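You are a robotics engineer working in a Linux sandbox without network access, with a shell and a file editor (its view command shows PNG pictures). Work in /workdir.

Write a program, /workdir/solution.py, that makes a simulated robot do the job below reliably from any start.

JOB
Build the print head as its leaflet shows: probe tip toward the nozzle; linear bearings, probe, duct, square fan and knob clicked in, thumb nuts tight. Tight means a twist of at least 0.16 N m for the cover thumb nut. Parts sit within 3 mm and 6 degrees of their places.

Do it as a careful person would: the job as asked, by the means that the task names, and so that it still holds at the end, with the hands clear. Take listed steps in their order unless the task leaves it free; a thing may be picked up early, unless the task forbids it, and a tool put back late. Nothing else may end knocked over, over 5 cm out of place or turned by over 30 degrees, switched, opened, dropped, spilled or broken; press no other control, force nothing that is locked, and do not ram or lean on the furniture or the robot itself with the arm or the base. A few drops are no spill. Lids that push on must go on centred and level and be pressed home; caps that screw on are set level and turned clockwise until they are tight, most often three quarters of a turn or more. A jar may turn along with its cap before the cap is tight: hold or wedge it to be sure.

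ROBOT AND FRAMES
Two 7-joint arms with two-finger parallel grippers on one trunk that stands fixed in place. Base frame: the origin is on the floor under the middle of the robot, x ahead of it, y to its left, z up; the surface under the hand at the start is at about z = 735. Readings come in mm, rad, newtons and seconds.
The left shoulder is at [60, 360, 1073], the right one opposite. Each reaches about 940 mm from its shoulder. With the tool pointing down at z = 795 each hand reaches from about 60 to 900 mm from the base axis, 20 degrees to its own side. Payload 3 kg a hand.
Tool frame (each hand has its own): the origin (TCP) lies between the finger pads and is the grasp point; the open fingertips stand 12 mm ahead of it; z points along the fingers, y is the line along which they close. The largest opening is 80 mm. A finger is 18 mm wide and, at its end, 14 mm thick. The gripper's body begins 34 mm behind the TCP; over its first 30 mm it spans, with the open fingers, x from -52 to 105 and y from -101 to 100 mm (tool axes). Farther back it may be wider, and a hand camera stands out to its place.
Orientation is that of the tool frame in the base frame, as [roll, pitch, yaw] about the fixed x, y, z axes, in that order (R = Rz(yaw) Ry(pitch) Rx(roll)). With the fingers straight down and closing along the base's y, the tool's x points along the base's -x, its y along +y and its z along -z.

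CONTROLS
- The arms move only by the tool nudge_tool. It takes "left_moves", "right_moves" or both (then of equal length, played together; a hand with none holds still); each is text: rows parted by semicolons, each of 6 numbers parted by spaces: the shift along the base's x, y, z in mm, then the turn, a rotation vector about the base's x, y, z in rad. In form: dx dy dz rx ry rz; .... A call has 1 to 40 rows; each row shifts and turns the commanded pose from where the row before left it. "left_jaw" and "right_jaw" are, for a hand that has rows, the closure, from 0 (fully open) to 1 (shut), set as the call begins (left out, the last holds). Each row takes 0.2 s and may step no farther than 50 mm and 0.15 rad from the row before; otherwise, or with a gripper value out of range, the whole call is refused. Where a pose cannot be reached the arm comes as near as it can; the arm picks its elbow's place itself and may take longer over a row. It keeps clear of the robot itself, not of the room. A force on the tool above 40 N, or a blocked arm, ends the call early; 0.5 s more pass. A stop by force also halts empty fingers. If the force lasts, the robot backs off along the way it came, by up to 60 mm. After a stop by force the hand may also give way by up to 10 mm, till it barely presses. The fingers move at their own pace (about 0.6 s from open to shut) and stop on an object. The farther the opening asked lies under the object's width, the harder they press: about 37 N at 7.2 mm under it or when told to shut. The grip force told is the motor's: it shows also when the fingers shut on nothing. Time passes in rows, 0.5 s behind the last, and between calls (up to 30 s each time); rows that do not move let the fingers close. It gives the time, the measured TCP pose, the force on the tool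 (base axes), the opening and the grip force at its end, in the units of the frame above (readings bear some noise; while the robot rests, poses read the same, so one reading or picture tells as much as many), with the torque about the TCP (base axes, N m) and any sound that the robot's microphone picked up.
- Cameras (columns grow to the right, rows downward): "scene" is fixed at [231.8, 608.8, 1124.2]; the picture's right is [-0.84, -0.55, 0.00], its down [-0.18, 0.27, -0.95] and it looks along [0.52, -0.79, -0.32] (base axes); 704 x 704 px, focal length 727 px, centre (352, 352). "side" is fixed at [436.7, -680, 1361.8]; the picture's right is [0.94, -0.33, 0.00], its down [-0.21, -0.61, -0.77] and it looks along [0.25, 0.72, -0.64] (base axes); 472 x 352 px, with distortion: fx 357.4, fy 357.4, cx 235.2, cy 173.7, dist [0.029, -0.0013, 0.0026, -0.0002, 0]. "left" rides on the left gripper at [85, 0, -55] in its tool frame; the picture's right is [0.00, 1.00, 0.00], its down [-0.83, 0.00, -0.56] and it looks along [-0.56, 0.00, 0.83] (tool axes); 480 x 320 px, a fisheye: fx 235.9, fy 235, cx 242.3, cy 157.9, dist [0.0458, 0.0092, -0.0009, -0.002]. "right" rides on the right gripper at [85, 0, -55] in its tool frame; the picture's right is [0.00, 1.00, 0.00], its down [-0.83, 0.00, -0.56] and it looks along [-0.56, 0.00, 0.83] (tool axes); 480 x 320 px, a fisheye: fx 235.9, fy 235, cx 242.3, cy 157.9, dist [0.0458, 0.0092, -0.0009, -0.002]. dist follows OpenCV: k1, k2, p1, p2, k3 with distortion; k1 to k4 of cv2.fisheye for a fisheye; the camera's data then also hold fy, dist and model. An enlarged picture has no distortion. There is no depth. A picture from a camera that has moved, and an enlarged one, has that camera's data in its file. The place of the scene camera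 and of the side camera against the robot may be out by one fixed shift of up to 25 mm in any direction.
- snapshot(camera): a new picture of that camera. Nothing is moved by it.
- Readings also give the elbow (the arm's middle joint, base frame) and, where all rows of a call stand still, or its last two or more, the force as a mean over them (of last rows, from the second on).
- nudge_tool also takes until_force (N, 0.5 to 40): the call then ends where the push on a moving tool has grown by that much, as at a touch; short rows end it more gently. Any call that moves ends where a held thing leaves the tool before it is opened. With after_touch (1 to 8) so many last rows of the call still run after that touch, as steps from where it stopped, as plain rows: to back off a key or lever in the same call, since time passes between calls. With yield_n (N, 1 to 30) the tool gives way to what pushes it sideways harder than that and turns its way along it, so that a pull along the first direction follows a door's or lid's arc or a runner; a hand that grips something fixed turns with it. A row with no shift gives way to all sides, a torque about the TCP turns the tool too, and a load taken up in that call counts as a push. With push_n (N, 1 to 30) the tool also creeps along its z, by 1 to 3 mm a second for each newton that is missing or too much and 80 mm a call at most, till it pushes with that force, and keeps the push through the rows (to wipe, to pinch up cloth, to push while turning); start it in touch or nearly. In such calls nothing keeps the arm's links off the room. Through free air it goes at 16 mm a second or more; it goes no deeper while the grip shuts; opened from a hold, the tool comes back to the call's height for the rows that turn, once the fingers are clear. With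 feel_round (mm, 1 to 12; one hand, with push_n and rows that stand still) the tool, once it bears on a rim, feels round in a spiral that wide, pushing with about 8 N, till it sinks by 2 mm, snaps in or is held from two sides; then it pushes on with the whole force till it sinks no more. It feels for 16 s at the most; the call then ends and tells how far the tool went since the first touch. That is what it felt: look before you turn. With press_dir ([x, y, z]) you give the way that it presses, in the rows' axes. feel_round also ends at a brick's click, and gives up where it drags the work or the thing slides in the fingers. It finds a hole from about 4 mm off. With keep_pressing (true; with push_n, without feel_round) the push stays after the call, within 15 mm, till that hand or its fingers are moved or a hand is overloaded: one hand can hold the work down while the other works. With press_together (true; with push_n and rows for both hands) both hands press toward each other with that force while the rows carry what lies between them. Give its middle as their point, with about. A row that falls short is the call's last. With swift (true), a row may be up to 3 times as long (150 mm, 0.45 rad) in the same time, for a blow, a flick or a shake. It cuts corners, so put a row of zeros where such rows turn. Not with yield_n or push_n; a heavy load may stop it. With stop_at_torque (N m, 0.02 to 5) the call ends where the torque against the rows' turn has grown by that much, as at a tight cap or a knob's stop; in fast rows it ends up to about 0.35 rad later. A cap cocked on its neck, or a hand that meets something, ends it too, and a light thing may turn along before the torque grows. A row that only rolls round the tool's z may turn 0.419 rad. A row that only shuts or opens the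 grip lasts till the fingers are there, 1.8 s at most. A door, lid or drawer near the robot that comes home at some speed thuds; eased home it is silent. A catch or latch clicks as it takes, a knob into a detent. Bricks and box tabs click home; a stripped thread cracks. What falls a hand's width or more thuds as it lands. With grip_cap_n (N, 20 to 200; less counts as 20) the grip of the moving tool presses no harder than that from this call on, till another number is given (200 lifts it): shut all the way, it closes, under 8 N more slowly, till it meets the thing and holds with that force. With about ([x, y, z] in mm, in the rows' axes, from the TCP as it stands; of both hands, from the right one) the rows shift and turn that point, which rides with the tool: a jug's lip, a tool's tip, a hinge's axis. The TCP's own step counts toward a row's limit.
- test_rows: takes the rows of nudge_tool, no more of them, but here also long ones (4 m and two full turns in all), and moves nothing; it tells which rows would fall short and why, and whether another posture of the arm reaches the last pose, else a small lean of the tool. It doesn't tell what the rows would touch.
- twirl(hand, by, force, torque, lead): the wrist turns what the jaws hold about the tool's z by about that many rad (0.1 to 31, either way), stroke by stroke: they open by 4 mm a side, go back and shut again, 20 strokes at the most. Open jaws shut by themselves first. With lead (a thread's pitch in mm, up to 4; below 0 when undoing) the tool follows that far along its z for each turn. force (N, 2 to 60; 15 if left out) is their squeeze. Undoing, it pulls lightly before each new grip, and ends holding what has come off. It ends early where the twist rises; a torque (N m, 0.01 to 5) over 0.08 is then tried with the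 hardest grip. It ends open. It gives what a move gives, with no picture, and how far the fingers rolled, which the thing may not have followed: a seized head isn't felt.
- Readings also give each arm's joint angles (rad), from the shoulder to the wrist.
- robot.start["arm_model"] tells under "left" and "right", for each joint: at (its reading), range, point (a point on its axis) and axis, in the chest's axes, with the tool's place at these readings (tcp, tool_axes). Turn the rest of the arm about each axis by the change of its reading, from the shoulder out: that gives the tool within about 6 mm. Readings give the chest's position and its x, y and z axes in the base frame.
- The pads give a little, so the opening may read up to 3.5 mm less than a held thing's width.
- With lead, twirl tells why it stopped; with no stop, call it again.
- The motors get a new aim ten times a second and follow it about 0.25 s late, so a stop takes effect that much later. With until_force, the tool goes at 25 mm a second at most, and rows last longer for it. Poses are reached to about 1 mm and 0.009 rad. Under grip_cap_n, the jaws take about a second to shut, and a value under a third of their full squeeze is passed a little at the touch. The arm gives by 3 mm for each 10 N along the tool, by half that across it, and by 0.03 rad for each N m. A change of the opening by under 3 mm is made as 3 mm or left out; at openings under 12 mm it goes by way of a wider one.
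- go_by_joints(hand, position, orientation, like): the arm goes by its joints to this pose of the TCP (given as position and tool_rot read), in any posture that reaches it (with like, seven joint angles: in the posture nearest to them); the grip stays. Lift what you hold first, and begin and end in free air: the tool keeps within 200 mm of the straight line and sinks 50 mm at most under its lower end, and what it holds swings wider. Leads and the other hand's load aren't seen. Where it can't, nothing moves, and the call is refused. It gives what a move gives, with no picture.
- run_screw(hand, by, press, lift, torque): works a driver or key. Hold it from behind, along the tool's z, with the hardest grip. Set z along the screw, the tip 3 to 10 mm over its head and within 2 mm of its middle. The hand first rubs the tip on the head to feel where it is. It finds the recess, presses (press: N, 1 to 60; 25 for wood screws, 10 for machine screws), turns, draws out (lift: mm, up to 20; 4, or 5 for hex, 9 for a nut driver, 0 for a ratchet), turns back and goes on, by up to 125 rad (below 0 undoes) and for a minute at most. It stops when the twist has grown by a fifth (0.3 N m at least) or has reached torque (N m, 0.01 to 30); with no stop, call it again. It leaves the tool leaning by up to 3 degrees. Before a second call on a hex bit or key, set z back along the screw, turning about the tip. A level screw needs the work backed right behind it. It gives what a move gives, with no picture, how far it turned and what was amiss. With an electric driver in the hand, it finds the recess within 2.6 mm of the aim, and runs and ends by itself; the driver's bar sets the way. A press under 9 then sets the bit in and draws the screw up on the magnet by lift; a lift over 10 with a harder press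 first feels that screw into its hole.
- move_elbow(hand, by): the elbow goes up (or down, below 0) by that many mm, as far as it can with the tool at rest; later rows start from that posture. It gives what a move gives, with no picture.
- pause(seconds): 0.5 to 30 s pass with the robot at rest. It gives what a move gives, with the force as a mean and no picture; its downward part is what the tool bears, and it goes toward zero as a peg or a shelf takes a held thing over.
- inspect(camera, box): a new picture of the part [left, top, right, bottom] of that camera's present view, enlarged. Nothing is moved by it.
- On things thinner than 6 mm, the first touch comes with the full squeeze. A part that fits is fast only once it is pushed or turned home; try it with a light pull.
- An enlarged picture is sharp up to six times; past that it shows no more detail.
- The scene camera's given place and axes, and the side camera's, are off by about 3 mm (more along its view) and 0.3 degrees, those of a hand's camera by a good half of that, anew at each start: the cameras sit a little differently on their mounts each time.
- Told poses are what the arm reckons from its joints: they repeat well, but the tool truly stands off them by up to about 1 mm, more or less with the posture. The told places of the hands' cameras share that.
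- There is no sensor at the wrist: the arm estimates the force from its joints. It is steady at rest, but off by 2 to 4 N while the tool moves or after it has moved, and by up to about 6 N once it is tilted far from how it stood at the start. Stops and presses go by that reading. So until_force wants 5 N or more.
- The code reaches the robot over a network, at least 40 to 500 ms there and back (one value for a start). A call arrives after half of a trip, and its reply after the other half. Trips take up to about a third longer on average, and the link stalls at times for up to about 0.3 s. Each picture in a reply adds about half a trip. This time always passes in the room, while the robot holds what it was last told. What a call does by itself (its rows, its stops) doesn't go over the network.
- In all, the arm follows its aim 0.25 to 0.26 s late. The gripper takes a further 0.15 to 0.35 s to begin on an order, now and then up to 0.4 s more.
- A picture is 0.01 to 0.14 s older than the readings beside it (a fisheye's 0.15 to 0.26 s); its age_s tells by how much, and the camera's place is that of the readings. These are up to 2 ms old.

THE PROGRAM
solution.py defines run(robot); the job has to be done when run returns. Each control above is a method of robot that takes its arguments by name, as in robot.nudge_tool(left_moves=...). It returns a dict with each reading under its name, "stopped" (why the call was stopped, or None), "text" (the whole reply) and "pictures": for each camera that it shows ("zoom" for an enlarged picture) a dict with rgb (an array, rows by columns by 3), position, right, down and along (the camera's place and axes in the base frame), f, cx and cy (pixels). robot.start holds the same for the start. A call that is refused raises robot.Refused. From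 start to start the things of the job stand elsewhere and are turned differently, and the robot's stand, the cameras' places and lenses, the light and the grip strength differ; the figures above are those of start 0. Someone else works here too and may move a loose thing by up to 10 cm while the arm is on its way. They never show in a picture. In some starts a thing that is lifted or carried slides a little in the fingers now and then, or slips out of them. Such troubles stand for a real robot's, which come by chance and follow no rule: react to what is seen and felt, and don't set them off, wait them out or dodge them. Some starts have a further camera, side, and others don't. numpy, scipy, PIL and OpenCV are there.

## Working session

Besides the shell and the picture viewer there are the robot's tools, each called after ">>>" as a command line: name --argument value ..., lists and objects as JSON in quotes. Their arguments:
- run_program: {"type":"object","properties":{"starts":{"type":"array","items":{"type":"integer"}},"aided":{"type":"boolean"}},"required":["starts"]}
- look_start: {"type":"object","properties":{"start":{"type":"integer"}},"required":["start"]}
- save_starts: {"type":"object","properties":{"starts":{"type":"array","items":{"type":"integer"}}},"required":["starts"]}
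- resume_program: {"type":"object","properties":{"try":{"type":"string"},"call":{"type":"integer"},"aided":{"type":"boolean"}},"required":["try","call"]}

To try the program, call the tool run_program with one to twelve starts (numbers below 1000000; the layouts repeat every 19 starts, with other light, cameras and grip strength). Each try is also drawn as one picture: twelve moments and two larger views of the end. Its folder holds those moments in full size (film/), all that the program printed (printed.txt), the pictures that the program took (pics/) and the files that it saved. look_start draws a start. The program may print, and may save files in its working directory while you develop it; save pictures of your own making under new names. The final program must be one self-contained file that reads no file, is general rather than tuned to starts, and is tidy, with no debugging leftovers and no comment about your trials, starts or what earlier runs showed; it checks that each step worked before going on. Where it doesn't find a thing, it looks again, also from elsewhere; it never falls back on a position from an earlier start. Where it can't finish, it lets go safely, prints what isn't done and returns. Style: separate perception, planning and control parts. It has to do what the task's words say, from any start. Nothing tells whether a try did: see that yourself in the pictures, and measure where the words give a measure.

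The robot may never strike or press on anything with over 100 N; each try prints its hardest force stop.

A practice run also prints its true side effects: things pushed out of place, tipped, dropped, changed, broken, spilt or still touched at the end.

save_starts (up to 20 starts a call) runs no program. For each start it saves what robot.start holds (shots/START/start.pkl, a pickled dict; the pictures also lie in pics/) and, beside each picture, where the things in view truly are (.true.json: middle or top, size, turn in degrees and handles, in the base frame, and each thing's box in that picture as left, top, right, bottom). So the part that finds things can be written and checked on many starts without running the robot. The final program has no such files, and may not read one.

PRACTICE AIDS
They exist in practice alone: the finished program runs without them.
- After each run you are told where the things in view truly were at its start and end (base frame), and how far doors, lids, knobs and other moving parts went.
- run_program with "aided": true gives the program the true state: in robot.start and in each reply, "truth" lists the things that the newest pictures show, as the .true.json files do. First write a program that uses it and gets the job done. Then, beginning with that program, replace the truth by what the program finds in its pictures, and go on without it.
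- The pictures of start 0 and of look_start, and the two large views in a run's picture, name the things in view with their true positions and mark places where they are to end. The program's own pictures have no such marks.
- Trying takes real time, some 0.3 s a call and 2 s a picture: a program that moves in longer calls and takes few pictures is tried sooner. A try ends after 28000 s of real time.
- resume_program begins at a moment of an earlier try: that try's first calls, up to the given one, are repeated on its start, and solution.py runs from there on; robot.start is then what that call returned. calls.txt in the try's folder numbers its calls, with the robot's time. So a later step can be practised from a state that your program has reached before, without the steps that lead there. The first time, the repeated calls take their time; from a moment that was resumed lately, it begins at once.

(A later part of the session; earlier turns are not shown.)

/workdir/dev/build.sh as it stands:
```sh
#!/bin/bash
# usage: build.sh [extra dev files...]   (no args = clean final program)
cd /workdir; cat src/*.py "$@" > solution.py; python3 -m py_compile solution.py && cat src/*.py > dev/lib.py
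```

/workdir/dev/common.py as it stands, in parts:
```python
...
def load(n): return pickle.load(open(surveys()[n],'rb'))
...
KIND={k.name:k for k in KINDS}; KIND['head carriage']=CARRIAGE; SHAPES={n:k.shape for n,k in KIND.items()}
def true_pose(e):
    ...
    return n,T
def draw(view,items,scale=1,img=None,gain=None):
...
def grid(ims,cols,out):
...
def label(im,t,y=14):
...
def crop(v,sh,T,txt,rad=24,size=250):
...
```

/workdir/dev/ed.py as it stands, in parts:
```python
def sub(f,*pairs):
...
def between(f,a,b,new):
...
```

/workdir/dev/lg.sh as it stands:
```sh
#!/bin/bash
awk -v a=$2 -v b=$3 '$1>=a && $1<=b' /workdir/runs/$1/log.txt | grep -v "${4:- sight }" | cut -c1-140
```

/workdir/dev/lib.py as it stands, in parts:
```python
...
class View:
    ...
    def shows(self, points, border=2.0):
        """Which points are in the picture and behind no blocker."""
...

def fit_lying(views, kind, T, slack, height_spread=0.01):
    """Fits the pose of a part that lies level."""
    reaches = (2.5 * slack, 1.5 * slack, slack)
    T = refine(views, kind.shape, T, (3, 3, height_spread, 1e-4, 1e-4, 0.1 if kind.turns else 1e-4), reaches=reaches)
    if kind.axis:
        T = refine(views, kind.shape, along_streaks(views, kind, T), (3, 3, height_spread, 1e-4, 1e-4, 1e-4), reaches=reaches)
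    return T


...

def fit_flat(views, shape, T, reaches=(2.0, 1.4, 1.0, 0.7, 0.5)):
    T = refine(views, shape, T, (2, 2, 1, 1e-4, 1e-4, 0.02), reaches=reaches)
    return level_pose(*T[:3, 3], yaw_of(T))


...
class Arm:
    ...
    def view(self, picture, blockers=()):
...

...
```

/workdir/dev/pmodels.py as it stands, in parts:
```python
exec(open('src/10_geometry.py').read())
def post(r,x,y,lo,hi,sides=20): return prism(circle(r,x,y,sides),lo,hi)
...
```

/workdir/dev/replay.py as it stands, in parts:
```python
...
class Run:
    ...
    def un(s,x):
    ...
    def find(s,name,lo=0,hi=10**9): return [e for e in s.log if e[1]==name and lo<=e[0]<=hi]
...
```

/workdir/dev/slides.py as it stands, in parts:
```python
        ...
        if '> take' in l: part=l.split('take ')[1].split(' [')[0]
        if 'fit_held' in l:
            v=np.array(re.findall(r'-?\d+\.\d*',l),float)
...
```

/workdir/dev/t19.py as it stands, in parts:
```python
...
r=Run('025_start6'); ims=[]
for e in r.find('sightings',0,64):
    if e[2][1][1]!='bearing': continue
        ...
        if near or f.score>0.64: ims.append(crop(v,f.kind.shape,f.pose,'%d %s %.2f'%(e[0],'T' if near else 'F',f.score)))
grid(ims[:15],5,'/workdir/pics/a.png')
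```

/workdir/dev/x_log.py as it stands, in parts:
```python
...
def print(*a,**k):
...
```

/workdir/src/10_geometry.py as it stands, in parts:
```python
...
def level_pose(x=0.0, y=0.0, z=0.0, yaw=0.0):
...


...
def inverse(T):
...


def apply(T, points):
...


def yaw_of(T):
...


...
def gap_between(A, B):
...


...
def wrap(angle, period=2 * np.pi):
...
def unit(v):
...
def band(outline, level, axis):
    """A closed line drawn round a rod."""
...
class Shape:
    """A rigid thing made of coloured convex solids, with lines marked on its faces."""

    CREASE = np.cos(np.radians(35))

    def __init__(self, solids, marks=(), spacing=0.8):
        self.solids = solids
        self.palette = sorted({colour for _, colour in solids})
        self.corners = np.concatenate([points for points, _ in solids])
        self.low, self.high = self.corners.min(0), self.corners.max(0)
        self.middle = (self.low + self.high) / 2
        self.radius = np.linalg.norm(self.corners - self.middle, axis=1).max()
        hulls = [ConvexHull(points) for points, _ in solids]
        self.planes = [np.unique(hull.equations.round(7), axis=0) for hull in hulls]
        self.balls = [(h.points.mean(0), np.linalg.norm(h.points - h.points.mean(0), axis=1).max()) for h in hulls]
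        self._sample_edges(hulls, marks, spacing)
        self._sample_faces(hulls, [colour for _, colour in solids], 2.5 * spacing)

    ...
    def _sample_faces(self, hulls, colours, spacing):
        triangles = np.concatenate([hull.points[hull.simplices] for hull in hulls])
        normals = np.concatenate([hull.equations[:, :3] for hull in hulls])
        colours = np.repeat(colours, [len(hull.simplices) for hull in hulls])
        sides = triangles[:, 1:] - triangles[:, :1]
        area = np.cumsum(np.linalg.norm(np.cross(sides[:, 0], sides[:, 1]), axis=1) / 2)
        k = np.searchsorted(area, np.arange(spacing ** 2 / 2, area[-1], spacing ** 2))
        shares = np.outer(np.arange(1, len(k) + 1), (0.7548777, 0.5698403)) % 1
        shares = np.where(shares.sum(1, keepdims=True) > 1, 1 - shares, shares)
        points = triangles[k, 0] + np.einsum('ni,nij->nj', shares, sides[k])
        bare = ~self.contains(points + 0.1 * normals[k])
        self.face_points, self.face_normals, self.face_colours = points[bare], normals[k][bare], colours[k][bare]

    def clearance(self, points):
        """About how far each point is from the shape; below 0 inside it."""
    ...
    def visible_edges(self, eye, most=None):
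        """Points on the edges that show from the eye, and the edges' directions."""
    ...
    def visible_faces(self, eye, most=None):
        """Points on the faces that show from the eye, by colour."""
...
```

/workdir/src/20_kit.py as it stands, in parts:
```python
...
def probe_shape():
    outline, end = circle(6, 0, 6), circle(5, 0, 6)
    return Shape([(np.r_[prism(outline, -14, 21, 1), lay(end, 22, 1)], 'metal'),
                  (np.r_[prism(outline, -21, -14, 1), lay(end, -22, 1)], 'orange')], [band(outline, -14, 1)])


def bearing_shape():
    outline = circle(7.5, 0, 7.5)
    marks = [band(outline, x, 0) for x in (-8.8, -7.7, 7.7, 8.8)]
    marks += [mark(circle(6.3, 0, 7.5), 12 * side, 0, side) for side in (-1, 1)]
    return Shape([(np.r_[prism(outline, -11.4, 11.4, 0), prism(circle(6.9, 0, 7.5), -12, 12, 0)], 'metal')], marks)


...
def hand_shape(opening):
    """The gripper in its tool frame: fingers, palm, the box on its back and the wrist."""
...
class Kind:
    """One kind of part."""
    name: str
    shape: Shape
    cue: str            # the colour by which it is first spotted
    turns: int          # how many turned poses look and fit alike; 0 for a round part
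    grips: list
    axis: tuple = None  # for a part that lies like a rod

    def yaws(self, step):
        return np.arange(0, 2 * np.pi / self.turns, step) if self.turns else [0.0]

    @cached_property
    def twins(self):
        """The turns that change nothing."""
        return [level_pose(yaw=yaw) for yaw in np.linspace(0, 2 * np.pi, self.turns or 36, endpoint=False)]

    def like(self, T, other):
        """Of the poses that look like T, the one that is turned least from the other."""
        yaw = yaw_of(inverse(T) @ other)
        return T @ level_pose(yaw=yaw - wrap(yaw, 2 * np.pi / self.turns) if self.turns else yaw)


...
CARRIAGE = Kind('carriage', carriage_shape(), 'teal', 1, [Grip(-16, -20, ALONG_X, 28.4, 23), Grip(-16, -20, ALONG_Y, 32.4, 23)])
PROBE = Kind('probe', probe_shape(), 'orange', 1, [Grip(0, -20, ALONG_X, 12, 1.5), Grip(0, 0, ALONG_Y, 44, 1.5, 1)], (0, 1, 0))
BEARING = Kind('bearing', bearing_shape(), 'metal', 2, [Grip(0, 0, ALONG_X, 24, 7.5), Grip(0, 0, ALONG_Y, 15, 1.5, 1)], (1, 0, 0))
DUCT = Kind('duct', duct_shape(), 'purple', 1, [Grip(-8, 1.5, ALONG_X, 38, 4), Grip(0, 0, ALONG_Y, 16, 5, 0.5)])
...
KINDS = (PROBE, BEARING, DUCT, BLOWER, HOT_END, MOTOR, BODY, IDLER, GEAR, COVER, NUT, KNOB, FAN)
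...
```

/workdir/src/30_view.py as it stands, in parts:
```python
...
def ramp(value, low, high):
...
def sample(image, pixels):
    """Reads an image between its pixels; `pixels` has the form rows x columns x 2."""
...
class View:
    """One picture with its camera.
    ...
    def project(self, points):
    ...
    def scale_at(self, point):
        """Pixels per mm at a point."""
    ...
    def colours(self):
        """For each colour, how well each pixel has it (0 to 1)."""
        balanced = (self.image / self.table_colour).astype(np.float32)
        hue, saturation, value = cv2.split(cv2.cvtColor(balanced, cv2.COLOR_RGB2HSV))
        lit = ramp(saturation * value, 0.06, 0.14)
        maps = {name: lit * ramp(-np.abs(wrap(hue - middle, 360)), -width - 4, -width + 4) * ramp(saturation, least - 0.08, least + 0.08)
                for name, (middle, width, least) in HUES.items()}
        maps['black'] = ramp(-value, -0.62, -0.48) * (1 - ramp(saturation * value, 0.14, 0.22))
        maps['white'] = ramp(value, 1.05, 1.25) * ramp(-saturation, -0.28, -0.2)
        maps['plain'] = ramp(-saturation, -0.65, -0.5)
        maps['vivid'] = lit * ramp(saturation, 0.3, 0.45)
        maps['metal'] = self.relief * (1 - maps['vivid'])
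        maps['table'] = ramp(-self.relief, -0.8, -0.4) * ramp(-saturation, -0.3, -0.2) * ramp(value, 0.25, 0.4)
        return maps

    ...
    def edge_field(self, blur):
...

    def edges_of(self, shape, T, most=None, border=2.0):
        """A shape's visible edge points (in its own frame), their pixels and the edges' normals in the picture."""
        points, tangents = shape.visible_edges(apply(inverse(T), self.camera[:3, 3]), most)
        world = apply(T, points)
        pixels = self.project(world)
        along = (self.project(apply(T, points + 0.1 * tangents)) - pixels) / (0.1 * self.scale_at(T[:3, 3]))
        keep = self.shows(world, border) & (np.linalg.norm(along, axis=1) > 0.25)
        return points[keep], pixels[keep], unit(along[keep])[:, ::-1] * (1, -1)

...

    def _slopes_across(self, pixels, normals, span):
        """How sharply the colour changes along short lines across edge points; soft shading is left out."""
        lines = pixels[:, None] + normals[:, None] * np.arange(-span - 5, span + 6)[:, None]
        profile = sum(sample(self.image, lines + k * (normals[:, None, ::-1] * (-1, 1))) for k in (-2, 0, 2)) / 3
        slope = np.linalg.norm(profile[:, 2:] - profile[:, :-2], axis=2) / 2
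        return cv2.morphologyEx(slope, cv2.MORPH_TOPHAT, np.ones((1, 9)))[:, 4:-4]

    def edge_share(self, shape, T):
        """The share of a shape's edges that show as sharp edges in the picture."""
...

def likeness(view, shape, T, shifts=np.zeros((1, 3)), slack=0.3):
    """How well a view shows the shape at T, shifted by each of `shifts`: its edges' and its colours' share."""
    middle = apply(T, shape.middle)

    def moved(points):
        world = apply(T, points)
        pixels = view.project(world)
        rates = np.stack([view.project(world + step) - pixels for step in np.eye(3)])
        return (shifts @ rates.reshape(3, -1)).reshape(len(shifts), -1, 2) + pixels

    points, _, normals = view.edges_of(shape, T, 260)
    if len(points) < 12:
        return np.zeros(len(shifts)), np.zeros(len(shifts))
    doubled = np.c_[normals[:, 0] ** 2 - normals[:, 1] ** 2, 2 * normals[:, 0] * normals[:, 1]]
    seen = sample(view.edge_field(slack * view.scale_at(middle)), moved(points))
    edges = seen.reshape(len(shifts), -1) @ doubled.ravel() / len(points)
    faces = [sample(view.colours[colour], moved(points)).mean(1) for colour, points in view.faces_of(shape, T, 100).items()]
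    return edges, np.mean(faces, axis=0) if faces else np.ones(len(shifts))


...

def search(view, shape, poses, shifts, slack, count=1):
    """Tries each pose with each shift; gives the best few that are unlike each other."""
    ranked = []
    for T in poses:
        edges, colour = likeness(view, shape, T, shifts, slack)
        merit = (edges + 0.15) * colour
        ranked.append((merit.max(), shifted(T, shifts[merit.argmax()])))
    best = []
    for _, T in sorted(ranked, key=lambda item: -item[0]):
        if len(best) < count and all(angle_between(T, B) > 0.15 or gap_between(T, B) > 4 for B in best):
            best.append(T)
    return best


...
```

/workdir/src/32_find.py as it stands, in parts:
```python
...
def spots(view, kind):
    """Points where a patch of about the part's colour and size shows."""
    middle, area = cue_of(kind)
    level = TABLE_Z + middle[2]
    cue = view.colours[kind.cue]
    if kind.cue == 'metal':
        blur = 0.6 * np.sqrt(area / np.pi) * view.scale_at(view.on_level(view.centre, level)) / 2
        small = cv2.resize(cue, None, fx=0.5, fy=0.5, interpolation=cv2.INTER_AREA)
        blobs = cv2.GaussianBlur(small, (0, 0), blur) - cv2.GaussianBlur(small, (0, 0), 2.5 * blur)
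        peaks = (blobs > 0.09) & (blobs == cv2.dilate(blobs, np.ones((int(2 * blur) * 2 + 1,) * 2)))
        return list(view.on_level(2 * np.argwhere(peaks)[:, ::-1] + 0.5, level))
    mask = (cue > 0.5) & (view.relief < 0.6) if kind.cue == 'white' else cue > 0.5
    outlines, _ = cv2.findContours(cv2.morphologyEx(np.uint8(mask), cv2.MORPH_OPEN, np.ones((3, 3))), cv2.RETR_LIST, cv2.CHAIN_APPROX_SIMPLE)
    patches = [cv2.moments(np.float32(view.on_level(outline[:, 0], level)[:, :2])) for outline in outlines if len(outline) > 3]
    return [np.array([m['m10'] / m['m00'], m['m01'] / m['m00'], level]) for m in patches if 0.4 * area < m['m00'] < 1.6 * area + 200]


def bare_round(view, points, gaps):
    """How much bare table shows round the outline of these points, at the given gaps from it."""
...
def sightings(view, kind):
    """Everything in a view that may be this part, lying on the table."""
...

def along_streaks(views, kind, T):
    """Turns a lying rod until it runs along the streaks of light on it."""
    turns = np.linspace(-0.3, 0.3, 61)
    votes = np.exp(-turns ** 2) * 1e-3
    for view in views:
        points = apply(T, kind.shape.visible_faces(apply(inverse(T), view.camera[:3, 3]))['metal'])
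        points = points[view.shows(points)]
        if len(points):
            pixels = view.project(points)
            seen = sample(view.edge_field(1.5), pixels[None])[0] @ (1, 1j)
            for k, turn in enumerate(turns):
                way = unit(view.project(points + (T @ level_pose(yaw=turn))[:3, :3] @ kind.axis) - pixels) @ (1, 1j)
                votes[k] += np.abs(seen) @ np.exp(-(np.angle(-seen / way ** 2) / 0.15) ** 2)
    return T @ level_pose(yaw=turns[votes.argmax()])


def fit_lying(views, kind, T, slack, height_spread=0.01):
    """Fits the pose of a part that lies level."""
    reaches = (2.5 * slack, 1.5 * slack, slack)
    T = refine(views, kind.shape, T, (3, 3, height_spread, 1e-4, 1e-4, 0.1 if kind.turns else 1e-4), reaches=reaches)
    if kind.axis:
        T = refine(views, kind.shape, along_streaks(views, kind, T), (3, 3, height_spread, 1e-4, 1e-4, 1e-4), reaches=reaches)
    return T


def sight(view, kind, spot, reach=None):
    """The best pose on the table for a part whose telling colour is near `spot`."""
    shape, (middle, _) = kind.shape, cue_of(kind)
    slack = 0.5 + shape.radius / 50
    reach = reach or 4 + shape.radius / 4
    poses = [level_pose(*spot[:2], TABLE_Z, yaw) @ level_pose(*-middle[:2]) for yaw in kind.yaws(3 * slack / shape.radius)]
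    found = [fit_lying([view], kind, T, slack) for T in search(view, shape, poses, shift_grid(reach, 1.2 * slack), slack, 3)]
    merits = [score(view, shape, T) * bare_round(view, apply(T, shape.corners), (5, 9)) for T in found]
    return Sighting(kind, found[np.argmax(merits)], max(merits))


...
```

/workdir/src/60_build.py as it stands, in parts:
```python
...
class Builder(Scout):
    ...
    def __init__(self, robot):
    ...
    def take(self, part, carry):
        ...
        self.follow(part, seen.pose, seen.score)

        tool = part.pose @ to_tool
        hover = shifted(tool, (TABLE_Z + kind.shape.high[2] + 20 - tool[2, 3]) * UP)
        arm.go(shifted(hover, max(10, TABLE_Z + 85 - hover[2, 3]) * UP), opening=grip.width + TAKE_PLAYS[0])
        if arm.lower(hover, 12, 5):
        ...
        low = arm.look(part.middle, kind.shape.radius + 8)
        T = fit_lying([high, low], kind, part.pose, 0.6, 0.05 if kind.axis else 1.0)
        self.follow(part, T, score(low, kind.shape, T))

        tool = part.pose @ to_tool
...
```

```bash
cd /workdir/dev && ./lg.sh 025_start1 190 205 'xx' | cut -c1-110;  ./lg.sh 025_start1 280 305 xx | cut -c1-110; ./lg.sh 025_start8 216 222 xx| cut -c1-110; ./lg.sh 025_start8 305 345 | grep -v fit_flat | cut -c1-110; cat > t20.py <<'E'
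from replay import *
ims=[]
def add(r,name,n):
    e=r.find(name,n,n)[-1]; a,res=r.un(e[2]),r.un(e[3])
    if name=='fit_held': v,sh,T=a[0],a[1].shape,a[3]@res[0]
    else: v,sh,T=a[0][-1],getattr(a[1],'shape',a[1]),getattr(res,'pose',res)
    ims.append(label(draw(v,[(sh,T,(255,0,255))]),'%d %s'%(n,name)))
r=Run('025_start1'); add(r,'fit_lying',r.find('fit_lying',190,202)[0][0]); add(r,'fit_held',202); add(r,'fit_held',206); add(r,'fit_held',r.find('fit_held',281,320)[1][0])
r=Run('025_start8'); add(r,'fit_lying',223); add(r,'fit_held',232); add(r,'fit_flat',231); add(r,'fit_held',320)
grid(ims,4,'/workdir/pics/a.png')
E
python3 t20.py
```

```text
190 fit_flat [-1.  -1.2 -0.2][0. 0. 0.] 0.89
190 fit_seated [ 0.5 -0.4 -1.1][ 0.  -0.1  0.2] 0.78
190 > mount ======== hot end
190 > take hot end [683.5  87.3 742.9] 0.90 v2 right g0 f0 lean 0.30 play 14 cost 1.8
192 sight hot end 0.87 [682.5  87.5 743. ]
194 lower 12 False [1.1 0.9 1.9] []
195 fit_lying [ 0.1 -0.  -0.7][-0.   0.   0.1] 0.71
196 lower 10 False [1.8 0.3 1.3] []
198 < take 21.0
202 fit_held [-1.4  0.1 -1.5][ 0.5  0.3 -0.3] 0.92
203 fit_flat [ 0.2 -0.1 -0.2][ 0.   0.  -0.1] 0.90
205 fit_flat [-0.1  0.2 -0.3][0.  0.  0.1] 0.88
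280 !! Trying again: the hot end did not go in as it was held
282 > mount ======== hot end
282 > take hot end [440.4 117.8 743. ] 1.00 v2 left g0 f1 lean 0.00 play 14 cost 0.0
286 sight hot end 0.95 [439.  118.5 742.9]
288 lower 12 False [ 0.8 -0.2 -0.6] ['snap']
289 fit_lying [-0.1  0.   0. ][-0.   0.  -0.2] 0.93
290 lower 10 False [ 0.8 -0.1 -0.3] ['snap']
292 < take 21.0
294 fit_held [ 0.   0.  -0.2][ 0.2  0.3 -0.3] 0.87
295 fit_flat [ 0.9 -1.2 -0. ][ 0.  0. -0.] 0.98
297 fit_flat [0.  0.1 0.1][0.  0.  0.1] 0.95
298 fit_held [ 0.  -0.  -0.2][ 0.1  0.2 -0.2] 0.88
300 lower 12 True [ 0.7 -0.9  6.2] []
304 fit_flat [-0.2  0.4  0. ][0.  0.  0.2] 0.91
304 fit_seated [ 0.3 -0.3  0.3][-0.1  0.1 -0. ] 0.87
304 > mount ======== motor
304 > take motor [561.9 243.2 763.5] 0.99 v3 left g0 f0 lean 0.00 play 14 cost 0.0
218 fit_flat [ 0.2 -0.6  0.4][0. 0. 0.] 0.86
218 fit_seated [-0.  -0.5  1. ][-0.1 -0.  -0. ] 0.89
218 > mount ======== blower
218 > take blower [ 550.6 -296.4  742.4] 0.82 v4 right g0 f0 lean 0.00 play 14 cost 0.5
220 sight blower 0.81 [ 550.2 -296.6  742.4]
222 lower 12 False [ 0.2  0.3 -1.2] ['snap']
305 !! Trying again: the blower did not go in as it was held
307 > mount ======== blower
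307 > take blower [623.3 -90.3 742.4] 1.00 v2 left g0 f1 lean 0.00 play 14 cost 0.5
314 lower 12 False [-0.8 -0.5  0.5] []
315 fit_lying [-0.1 -0.  -0.6][-0.   0.  -0.2] 0.80
316 lower 10 False [-0.9 -0.   0.8] []
318 < take 50.5
320 fit_held [ 0.  -0.1  0.7][ 0.5 -4.1 -0.6] 0.77
324 fit_held [ 0. -0.  0.][-0.  -0.2 -0. ] 0.77
328 lower 12 False [ 0.1 -0.1  0.3] []
332 fit_seated [-0.3 -0.2 -0.7][-0.1  0.4  0.4] 0.72
332 > mount ======== hot end
332 > take hot end [ 576.2 -182.   743. ] 0.94 v6 right g0 f1 lean 0.00 play 14 cost 0.1
338 lower 12 False [ 0.7  0.3 -0.3] []
339 fit_lying [ 0.  -0.2  0.5][0.  0.  0.2] 0.76
340 lower 10 False [ 0.2 -0.  -0.6] []
342 < take 20.9
344 fit_held [ 0.  -0.1  0.1][-0.2 -1.7  0.1] 0.81
```

View /workdir/pics/a.png

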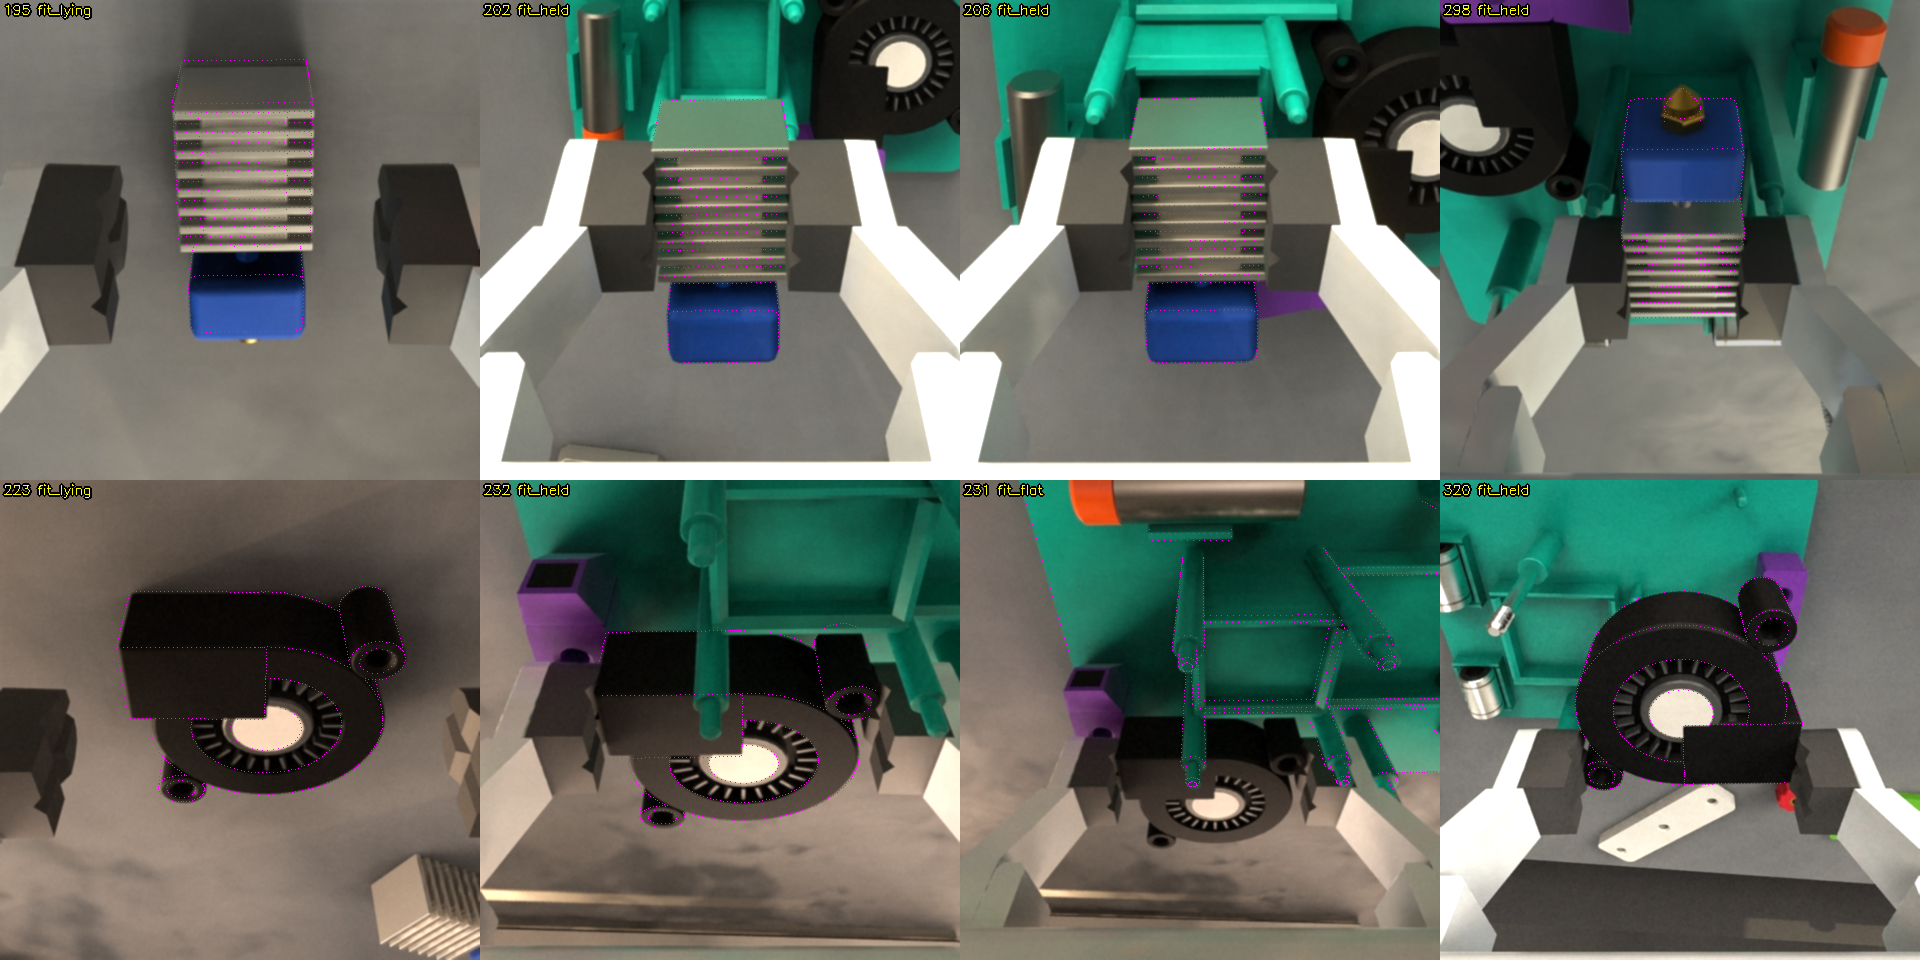

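```bash
cd /workdir/dev
cat ed.py; cat > t20.py <<'E'
from replay import *
ims=[]; seen=set()
for run,p,hi in (('025_start2',(397,-183,743),70),('025_start5',(677,30,742),166),('025_start8',(676,-121,742),70)):
    r=Run(run); k=0
    for e in r.find('sightings',hi-70,hi):
        if e[2][1][1]!='bearing': continue
        v=r.un(e[2])[0]
        if v.shows(np.array([p],float),30).all() and k<2: k+=1; ims.append(label(draw(v,[(s.kind.shape,s.pose) for s in r.un(e[3]) if s.score>.42]),run+' %d'%e[0]))
grid(ims[:4],4,'/workdir/pics/a.png')
E
python3 t20.py
```

```text
def sub(f,*pairs):
    f='/workdir/'+f; s=open(f).read()
    for a,b in zip(pairs[::2],pairs[1::2]):
        assert s.count(a)==1,(f,a,s.count(a)); s=s.replace(a,b)
    open(f,'w').write(s)
def between(f,a,b,new):
    f='/workdir/'+f; s=open(f).read(); i=s.index(a); j=s.index(b,i) if b else len(s)
    open(f,'w').write(s[:i]+new+s[j:])
```

View /workdir/pics/a.png

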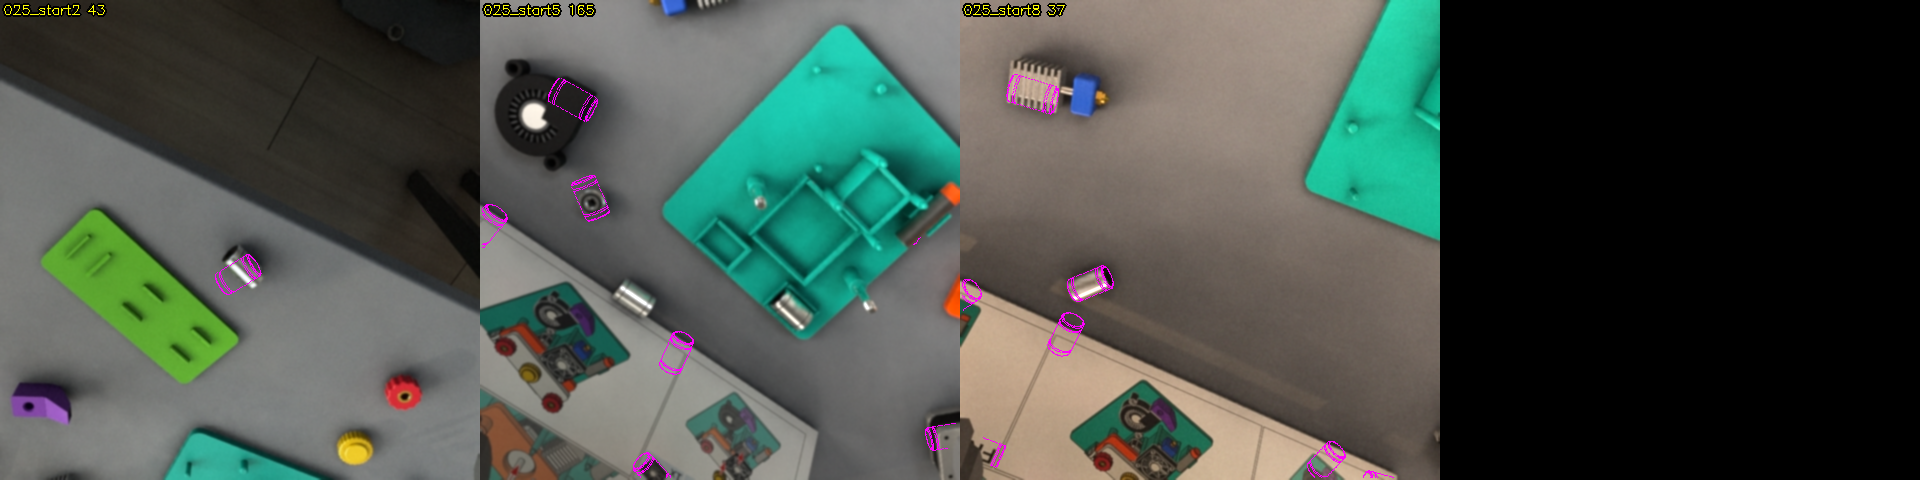

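```bash
cd /workdir/dev && cat > t21.py <<'E'
# per-view recall and false scores of sightings
from common import *
from multiprocessing import Pool
KS=[KIND[a] for a in sys.argv[1:]] or KINDS
def job(n):
    D=load(n); vs=[View(q['pic'],blockers=[(hand_shape(80),q['tool'])]) for q in D['tiles']]
    us=np.median([v.table_colour for v in vs],axis=0)
    vs=[View(q['pic'],blockers=[(hand_shape(80),q['tool'])],usual_table=us) for q in D['tiles']]
    tr=[true_pose(e) for e in D['truth']]; out=[]
    for iv,v in enumerate(vs):
        for k in KS:
            ss=sightings(v,k); used=set()
            for m,T in tr:
                if m!=k.name or (n==2 and m=='bearing' and T[2,3]>736): continue
                ok=[s for s in ss if np.linalg.norm((apply(T,k.shape.middle)-s.middle)[:2])<6.5 and (not k.turns or abs(wrap(yaw_of(T)-yaw_of(s.pose),2*np.pi/k.turns))<0.15)]
                used|={id(s) for s in ok}
                if v.shows(apply(T,k.shape.corners),10).all():
                    s=max(ok,key=lambda s:s.score,default=None)
                    near=min(ss,key=lambda s:np.linalg.norm(apply(T,k.shape.middle)-s.middle),default=None)
                    P=s.pose if s else near.pose if near and gap_between(near.pose,T)<20 else T
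                    out.append((k.name,True,m,s.score if s else 0,crop(v,k.shape,P,'T %d/%d %.2f'%(n,iv,s.score if s else 0),k.shape.radius+10,190)))
            for s in ss:
                if id(s) in used or s.score<0.3: continue
                what=([m for m,T in tr if np.linalg.norm((apply(T,SHAPES[m].middle)-s.middle)[:2])<SHAPES[m].radius+5] or ['-'])[-1]
                out.append((k.name,False,what,s.score,crop(v,k.shape,s.pose,'F %d/%d %.2f'%(n,iv,s.score),k.shape.radius+10,190)))
    return out
if __name__=='__main__':
    t=time.time(); R=sum(Pool(2).map(job,range(19)),[]); ims=[]
    for k in KS:
        a=sorted([r for r in R if r[0]==k.name and r[1]],key=lambda r:r[3]); f=sorted([r for r in R if r[0]==k.name and not r[1]],key=lambda r:-r[3])
        print(k.name,len(a),'missed',sum(r[3]==0 for r in a),np.percentile([r[3] for r in a if r[3]],[0,10,50]),'false>.42',sum(r[3]>.42 for r in f),[(r[2],round(r[3],2)) for r in f[:3]],[round(r[3],2) for r in f if r[2]=='-'][:4])
        ims+=[r[4] for r in a[:10]]+[r[4] for r in f[:10]]
    grid(ims[:40],10,'/workdir/pics/a.png'); print('t %.0f'%(time.time()-t))
E
python3 t21.py bearing probe
python3 - <<'E'
from ed import *
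sub('src/10_geometry.py','''    """A rigid thing made of coloured convex solids, with lines marked on its faces."""
''','''    """A rigid thing made of coloured convex solids, with lines marked on its faces.

    A metal rod has an `axis`, along which the light streaks on it.
    """
''','''    def __init__(self, solids, marks=(), spacing=0.8):
        self.solids = solids
''','''    def __init__(self, solids, marks=(), spacing=0.8, axis=None):
        self.solids, self.axis = solids, axis
''')
sub('src/20_kit.py',"[band(outline, -14, 1)])","[band(outline, -14, 1)], axis=(0, 1, 0))","-12, 12, 0)], 'metal')], marks)","-12, 12, 0)], 'metal')], marks, axis=(1, 0, 0))",
"    axis: tuple = None  # for a part that lies like a rod\n","","1.5, 1)], (0, 1, 0))","1.5, 1)])","1.5, 1)], (1, 0, 0))","1.5, 1)])")
between('src/30_view.py','    def edges_of(','    def _slopes_across','''    def _lines(self, T, points, tangents, border=2.0):
        """Of points on lines in a shape's frame, those that show, with their pixels and the lines' normals in the picture."""
        world = apply(T, points)
        pixels = self.project(world)
        along = (self.project(apply(T, points + 0.1 * tangents)) - pixels) / (0.1 * self.scale_at(T[:3, 3]))
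        keep = self.shows(world, border) & (np.linalg.norm(along, axis=1) > 0.25)
        return points[keep], pixels[keep], unit(along[keep])[:, ::-1] * (1, -1)

    def edges_of(self, shape, T, most=None, border=2.0):
        return self._lines(T, *shape.visible_edges(apply(inverse(T), self.camera[:3, 3]), most), border)

    def streaks_of(self, shape, T):
        return self._lines(T, shape.visible_faces(apply(inverse(T), self.camera[:3, 3]))['metal'], np.array(shape.axis))

    def faces_of(self, shape, T, most=None):
        """A shape's visible face points (in its own frame), by colour."""
        faces = shape.visible_faces(apply(inverse(T), self.camera[:3, 3]), most)
        faces = {colour: points[self.shows(apply(T, points))] for colour, points in faces.items()}
        return {colour: points for colour, points in faces.items() if len(points)}

''')
between('src/30_view.py','def likeness(','def search(','''def shifted_pixels(view, T, points, shifts):
    """Where points of a shape at T show, for each of some small shifts."""
    world = apply(T, points)
    pixels = view.project(world)
    rates = np.stack([view.project(world + step) - pixels for step in np.eye(3)])
    return (shifts @ rates.reshape(3, -1)).reshape(len(shifts), -1, 2) + pixels


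def line_likeness(view, T, lines, shifts, slack):
    """How well the picture's edges run along a shape's lines, within `slack`."""
    points, _, normals = lines
    if len(points) < 12:
        return np.zeros(len(shifts))
    doubled = np.c_[normals[:, 0] ** 2 - normals[:, 1] ** 2, 2 * normals[:, 0] * normals[:, 1]]
    seen = sample(view.edge_field(slack * view.scale_at(apply(T, points[0]))), shifted_pixels(view, T, points, shifts))
    return seen.reshape(len(shifts), -1) @ doubled.ravel() / len(points)


def colour_likeness(view, shape, T, shifts):
    """How well the picture has a shape's colours. Bare metal may mirror any colour over half of it."""
    shares = {colour: sample(view.colours[colour], shifted_pixels(view, T, points, shifts)).mean(1)
              for colour, points in view.faces_of(shape, T, 100).items()}
    metal = shares.pop('metal', np.zeros(len(shifts)))
    return np.mean(list(shares.values()), axis=0) if shares else np.minimum(2 * metal, 1)


def likeness(view, shape, T, shifts=np.zeros((1, 3)), slack=0.3):
    """A quick measure of how well a view shows the shape at T, shifted by each of `shifts`."""
    lines = line_likeness(view, T, view.edges_of(shape, T, 260), shifts, slack)
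    if shape.axis:
        lines += line_likeness(view, T, view.streaks_of(shape, T), shifts, slack)
    return (lines + 0.15) * colour_likeness(view, shape, T, shifts)


def streakiness(view, shape, T, width=0.6):
    """The share of the edges on a rod that run along it, to within about half of `width`."""
    _, pixels, normals = view.streaks_of(shape, T)
    if not len(pixels):
        return 0.0
    seen = sample(view.edge_field(1.5), pixels[None])[0] @ (1, 1j)
    return np.abs(seen) @ np.exp(-(np.angle(seen / (normals @ (1, 1j)) ** 2) / width) ** 2) / (np.abs(seen).sum() + 0.1)


def score(view, shape, T):
    """How well a view shows the shape at T, from 0 to 1."""
    streaks = ramp(streakiness(view, shape, T), 0.1, 0.4) if shape.axis else 1
    return float(view.edge_share(shape, T) * colour_likeness(view, shape, T, np.zeros((1, 3)))[0] * streaks)


''')
sub('src/30_view.py','''        edges, colour = likeness(view, shape, T, shifts, slack)
        merit = (edges + 0.15) * colour
''','''        merit = likeness(view, shape, T, shifts, slack)
''','''        maps['vivid'] = lit * ramp(saturation, 0.3, 0.45)
        maps['metal'] = self.relief * (1 - maps['vivid'])
''','''        maps['metal'] = 1 - lit * ramp(saturation, 0.3, 0.45)
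''')
sub('src/32_find.py',"small = cv2.resize(cue, None","small = cv2.resize(cue * view.relief, None","    if kind.axis:\n","    if kind.shape.axis:\n","along_streaks(views, kind, T), (3","along_streaks(views, kind.shape, T), (3",
'''    merits = [score(view, shape, T) * bare_round(view, apply(T, shape.corners), (5, 9)) for T in found]
''','''    outlines = [apply(T, shape.corners) for T in found]
    merits = [score(view, shape, T) * bare_round(view, outline, (5, 9)) * view.shows(outline).mean() for T, outline in zip(found, outlines)]
''')
between('src/32_find.py','def along_streaks','def fit_lying','''def along_streaks(views, shape, T):
    """Turns a lying rod until it runs along the streaks of light on it."""
    poses = [T @ level_pose(yaw=turn) for turn in sorted(np.linspace(-0.2, 0.2, 41), key=abs)]
    return max(poses, key=lambda P: sum(streakiness(view, shape, P, 0.15) for view in views))


''')
sub('src/60_build.py','0.05 if kind.axis','0.05 if kind.shape.axis')
E
./build.sh dev/x_log.py; python3 t21.py bearing probe
```

```text
bearing 66 missed 19 [0.71 0.88 0.92] false>.42 880 [('square fan', 1.0), ('-', 1.0), ('hot end', 1.0)] [1.0, 1.0, 1.0, 0.99]
probe 27 missed 0 [0.49 0.58 0.73] false>.42 9 [('-', 0.89), ('probe', 0.77), ('-', 0.64)] [0.89, 0.64, 0.52, 0.5]
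t 95
bearing 66 missed 0 [0.56 0.87 0.91] false>.42 265 [('hot end', np.float64(0.82)), ('hot end', np.float64(0.81)), ('hot end', np.float64(0.81))] [np.float64(0.71), np.float64(0.67), np.float64(0.62), np.float64(0.61)]
probe 27 missed 0 [0.5  0.57 0.74] false>.42 4 [('extruder body', np.float64(0.52)), ('extruder body', np.float64(0.48)), ('probe', np.float64(0.46))] [np.float64(0.31)]
t 158
```

View /workdir/pics/a.png

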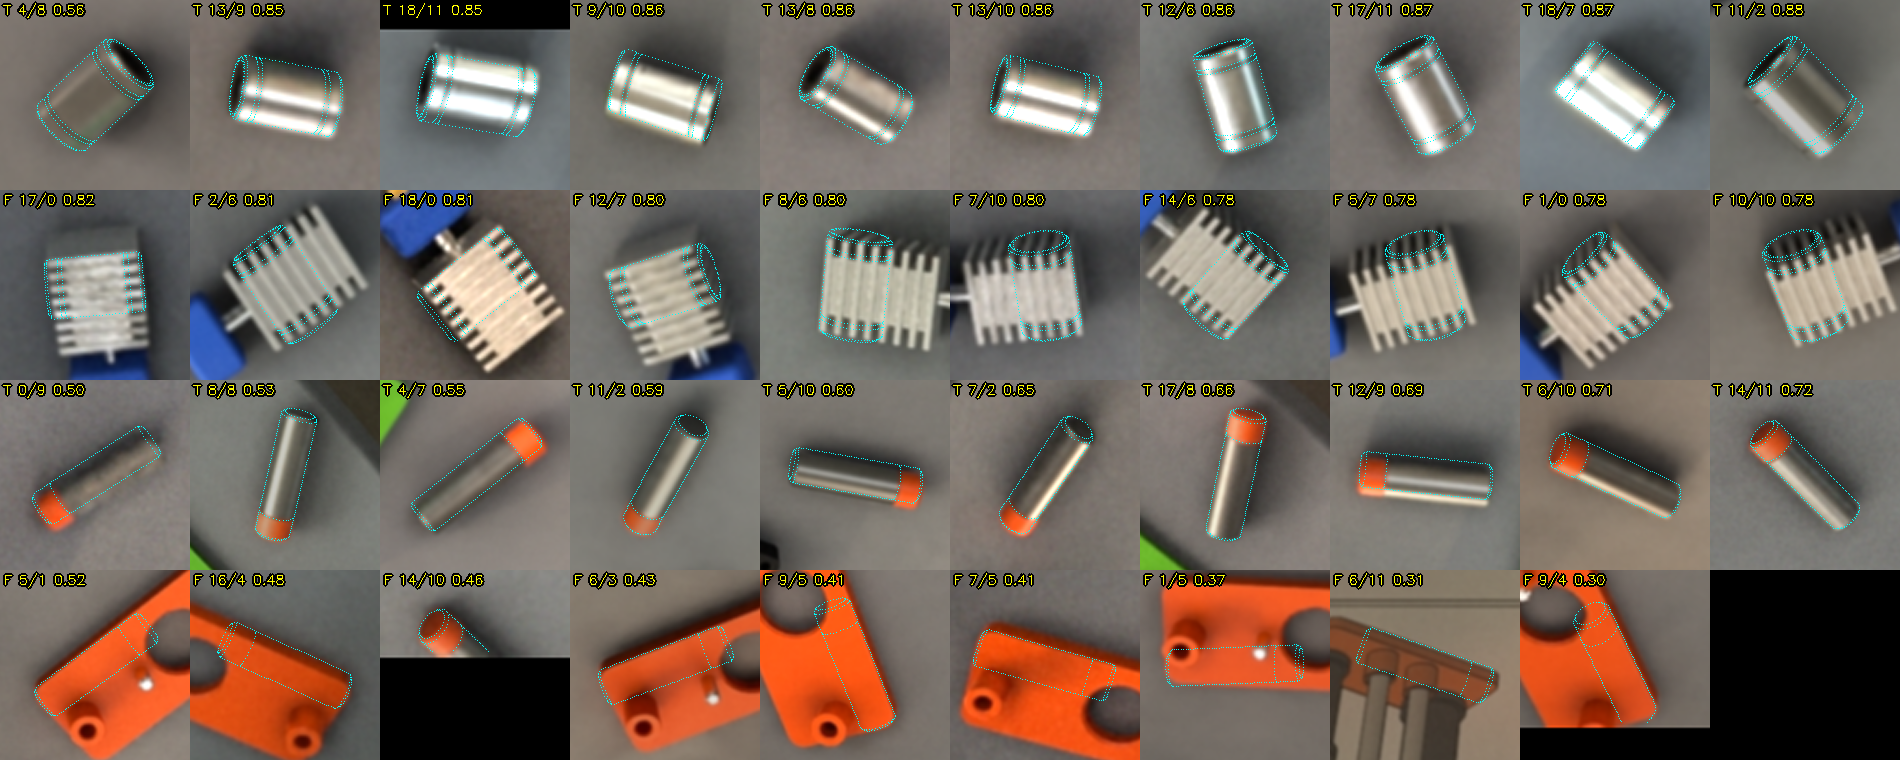

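```bash
cd /workdir/dev && python3 - <<'E'
from ed import *
between('src/30_view.py','def streakiness','def score','''def streakiness(view, shape, T, width=0.6, turns=(0.0,)):
    """The share of the edges on a rod that run along it to within about half of `width`, if it were turned by each of `turns`."""
    points, pixels, _ = view.streaks_of(shape, T)
    if not len(points):
        return np.zeros(len(turns))
    seen = sample(view.edge_field(1.5), pixels[None])[0] @ (1, 1j)
    ahead = np.array([apply(T, points + apply(level_pose(yaw=turn), shape.axis)) for turn in turns])
    ways = unit(view.project(ahead) - pixels) @ (1, 1j)
    return np.exp(-(np.angle(-seen * ways.conj() ** 2) / width) ** 2) @ np.abs(seen) / (np.abs(seen).sum() + 0.1)


''')
sub('src/30_view.py','ramp(streakiness(view, shape, T), 0.1','ramp(streakiness(view, shape, T)[0], 0.1',
'''    metal = shares.pop('metal', np.zeros(len(shifts)))
    return np.mean(list(shares.values()), axis=0) if shares else np.minimum(2 * metal, 1)
''','''    metal = np.minimum(2 * shares.pop('metal', np.zeros(len(shifts))), 1)
    return (1 - shape.metal_share * (1 - metal)) * (np.mean(list(shares.values()), axis=0) if shares else 1)
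''')
sub('src/10_geometry.py','''points[bare], normals[k][bare], colours[k][bare]
''','''points[bare], normals[k][bare], colours[k][bare]
        self.metal_share = np.mean(self.face_colours == 'metal')
''')
between('src/32_find.py','def along_streaks','def fit_lying','''def along_streaks(views, shape, T):
    """Turns a lying rod until it runs along the streaks of light on it."""
    turns = sorted(np.linspace(-0.25, 0.25, 51), key=abs)
    return T @ level_pose(yaw=turns[np.argmax(sum(streakiness(view, shape, T, 0.15, turns) for view in views))])


''')
sub('dev/t21.py',"[r[4] for r in f[:10]]","[r[4] for r in f if r[2]=='-'][:10]","round(r[3],2)) for r in f[:3]],[round(r[3],2) for","'%.2f'%r[3]) for r in f[:3]],['%.2f'%r[3] for")
E
./build.sh dev/x_log.py; python3 t21.py bearing 'idler wheel' motor probe duct blower 'hot end' 'extruder body' 'drive gear' cover 'thumb nut' knob 'square fan'
```

```text
bearing 66 missed 0 [0.57 0.87 0.91] false>.42 261 [('hot end', '0.82'), ('hot end', '0.82'), ('hot end', '0.81')] ['0.71', '0.68', '0.62', '0.61']
idler wheel 38 missed 0 [0.86 0.87 0.92] false>.42 611 [('bearing', '0.74'), ('bearing', '0.71'), ('bearing', '0.71')] ['0.71', '0.70', '0.70', '0.69']
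motor 23 missed 0 [0.77 0.81 0.94] false>.42 76 [('square fan', '0.78'), ('square fan', '0.70'), ('square fan', '0.70')] ['0.43', '0.36', '0.31', '0.31']
probe 27 missed 0 [0.49 0.57 0.73] false>.42 1 [('probe', '0.45')] []
duct 32 missed 0 [0.68 0.86 0.92] false>.42 2 [('duct', '0.52'), ('duct', '0.44'), ('duct', '0.37')] []
blower 26 missed 0 [0.75 0.78 0.84] false>.42 8 [('square fan', '0.46'), ('square fan', '0.46'), ('square fan', '0.44')] []
hot end 26 missed 0 [0.82 0.85 0.89] false>.42 0 [] []
extruder body 14 missed 0 [0.47 0.61 0.88] false>.42 2 [('extruder body', '0.56'), ('extruder body', '0.52')] []
drive gear 38 missed 0 [0.84 0.88 0.9 ] false>.42 6 [('knob', '0.77'), ('knob', '0.68'), ('knob', '0.56')] ['0.47', '0.45', '0.45', '0.39']
cover 24 missed 1 [0.36 0.78 0.88] false>.42 14 [('-', '0.56'), ('-', '0.55'), ('-', '0.55')] ['0.56', '0.55', '0.55', '0.54']
thumb nut 74 missed 0 [0.61 0.72 0.81] false>.42 0 [] []
knob 34 missed 0 [0.76 0.8  0.88] false>.42 1 [('-', '0.48'), ('-', '0.41'), ('drive gear', '0.40')] ['0.48', '0.41', '0.39', '0.36']
square fan 28 missed 0 [0.77 0.8  0.83] false>.42 1 [('blower', '0.44'), ('blower', '0.41'), ('blower', '0.40')] []
t 195
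```

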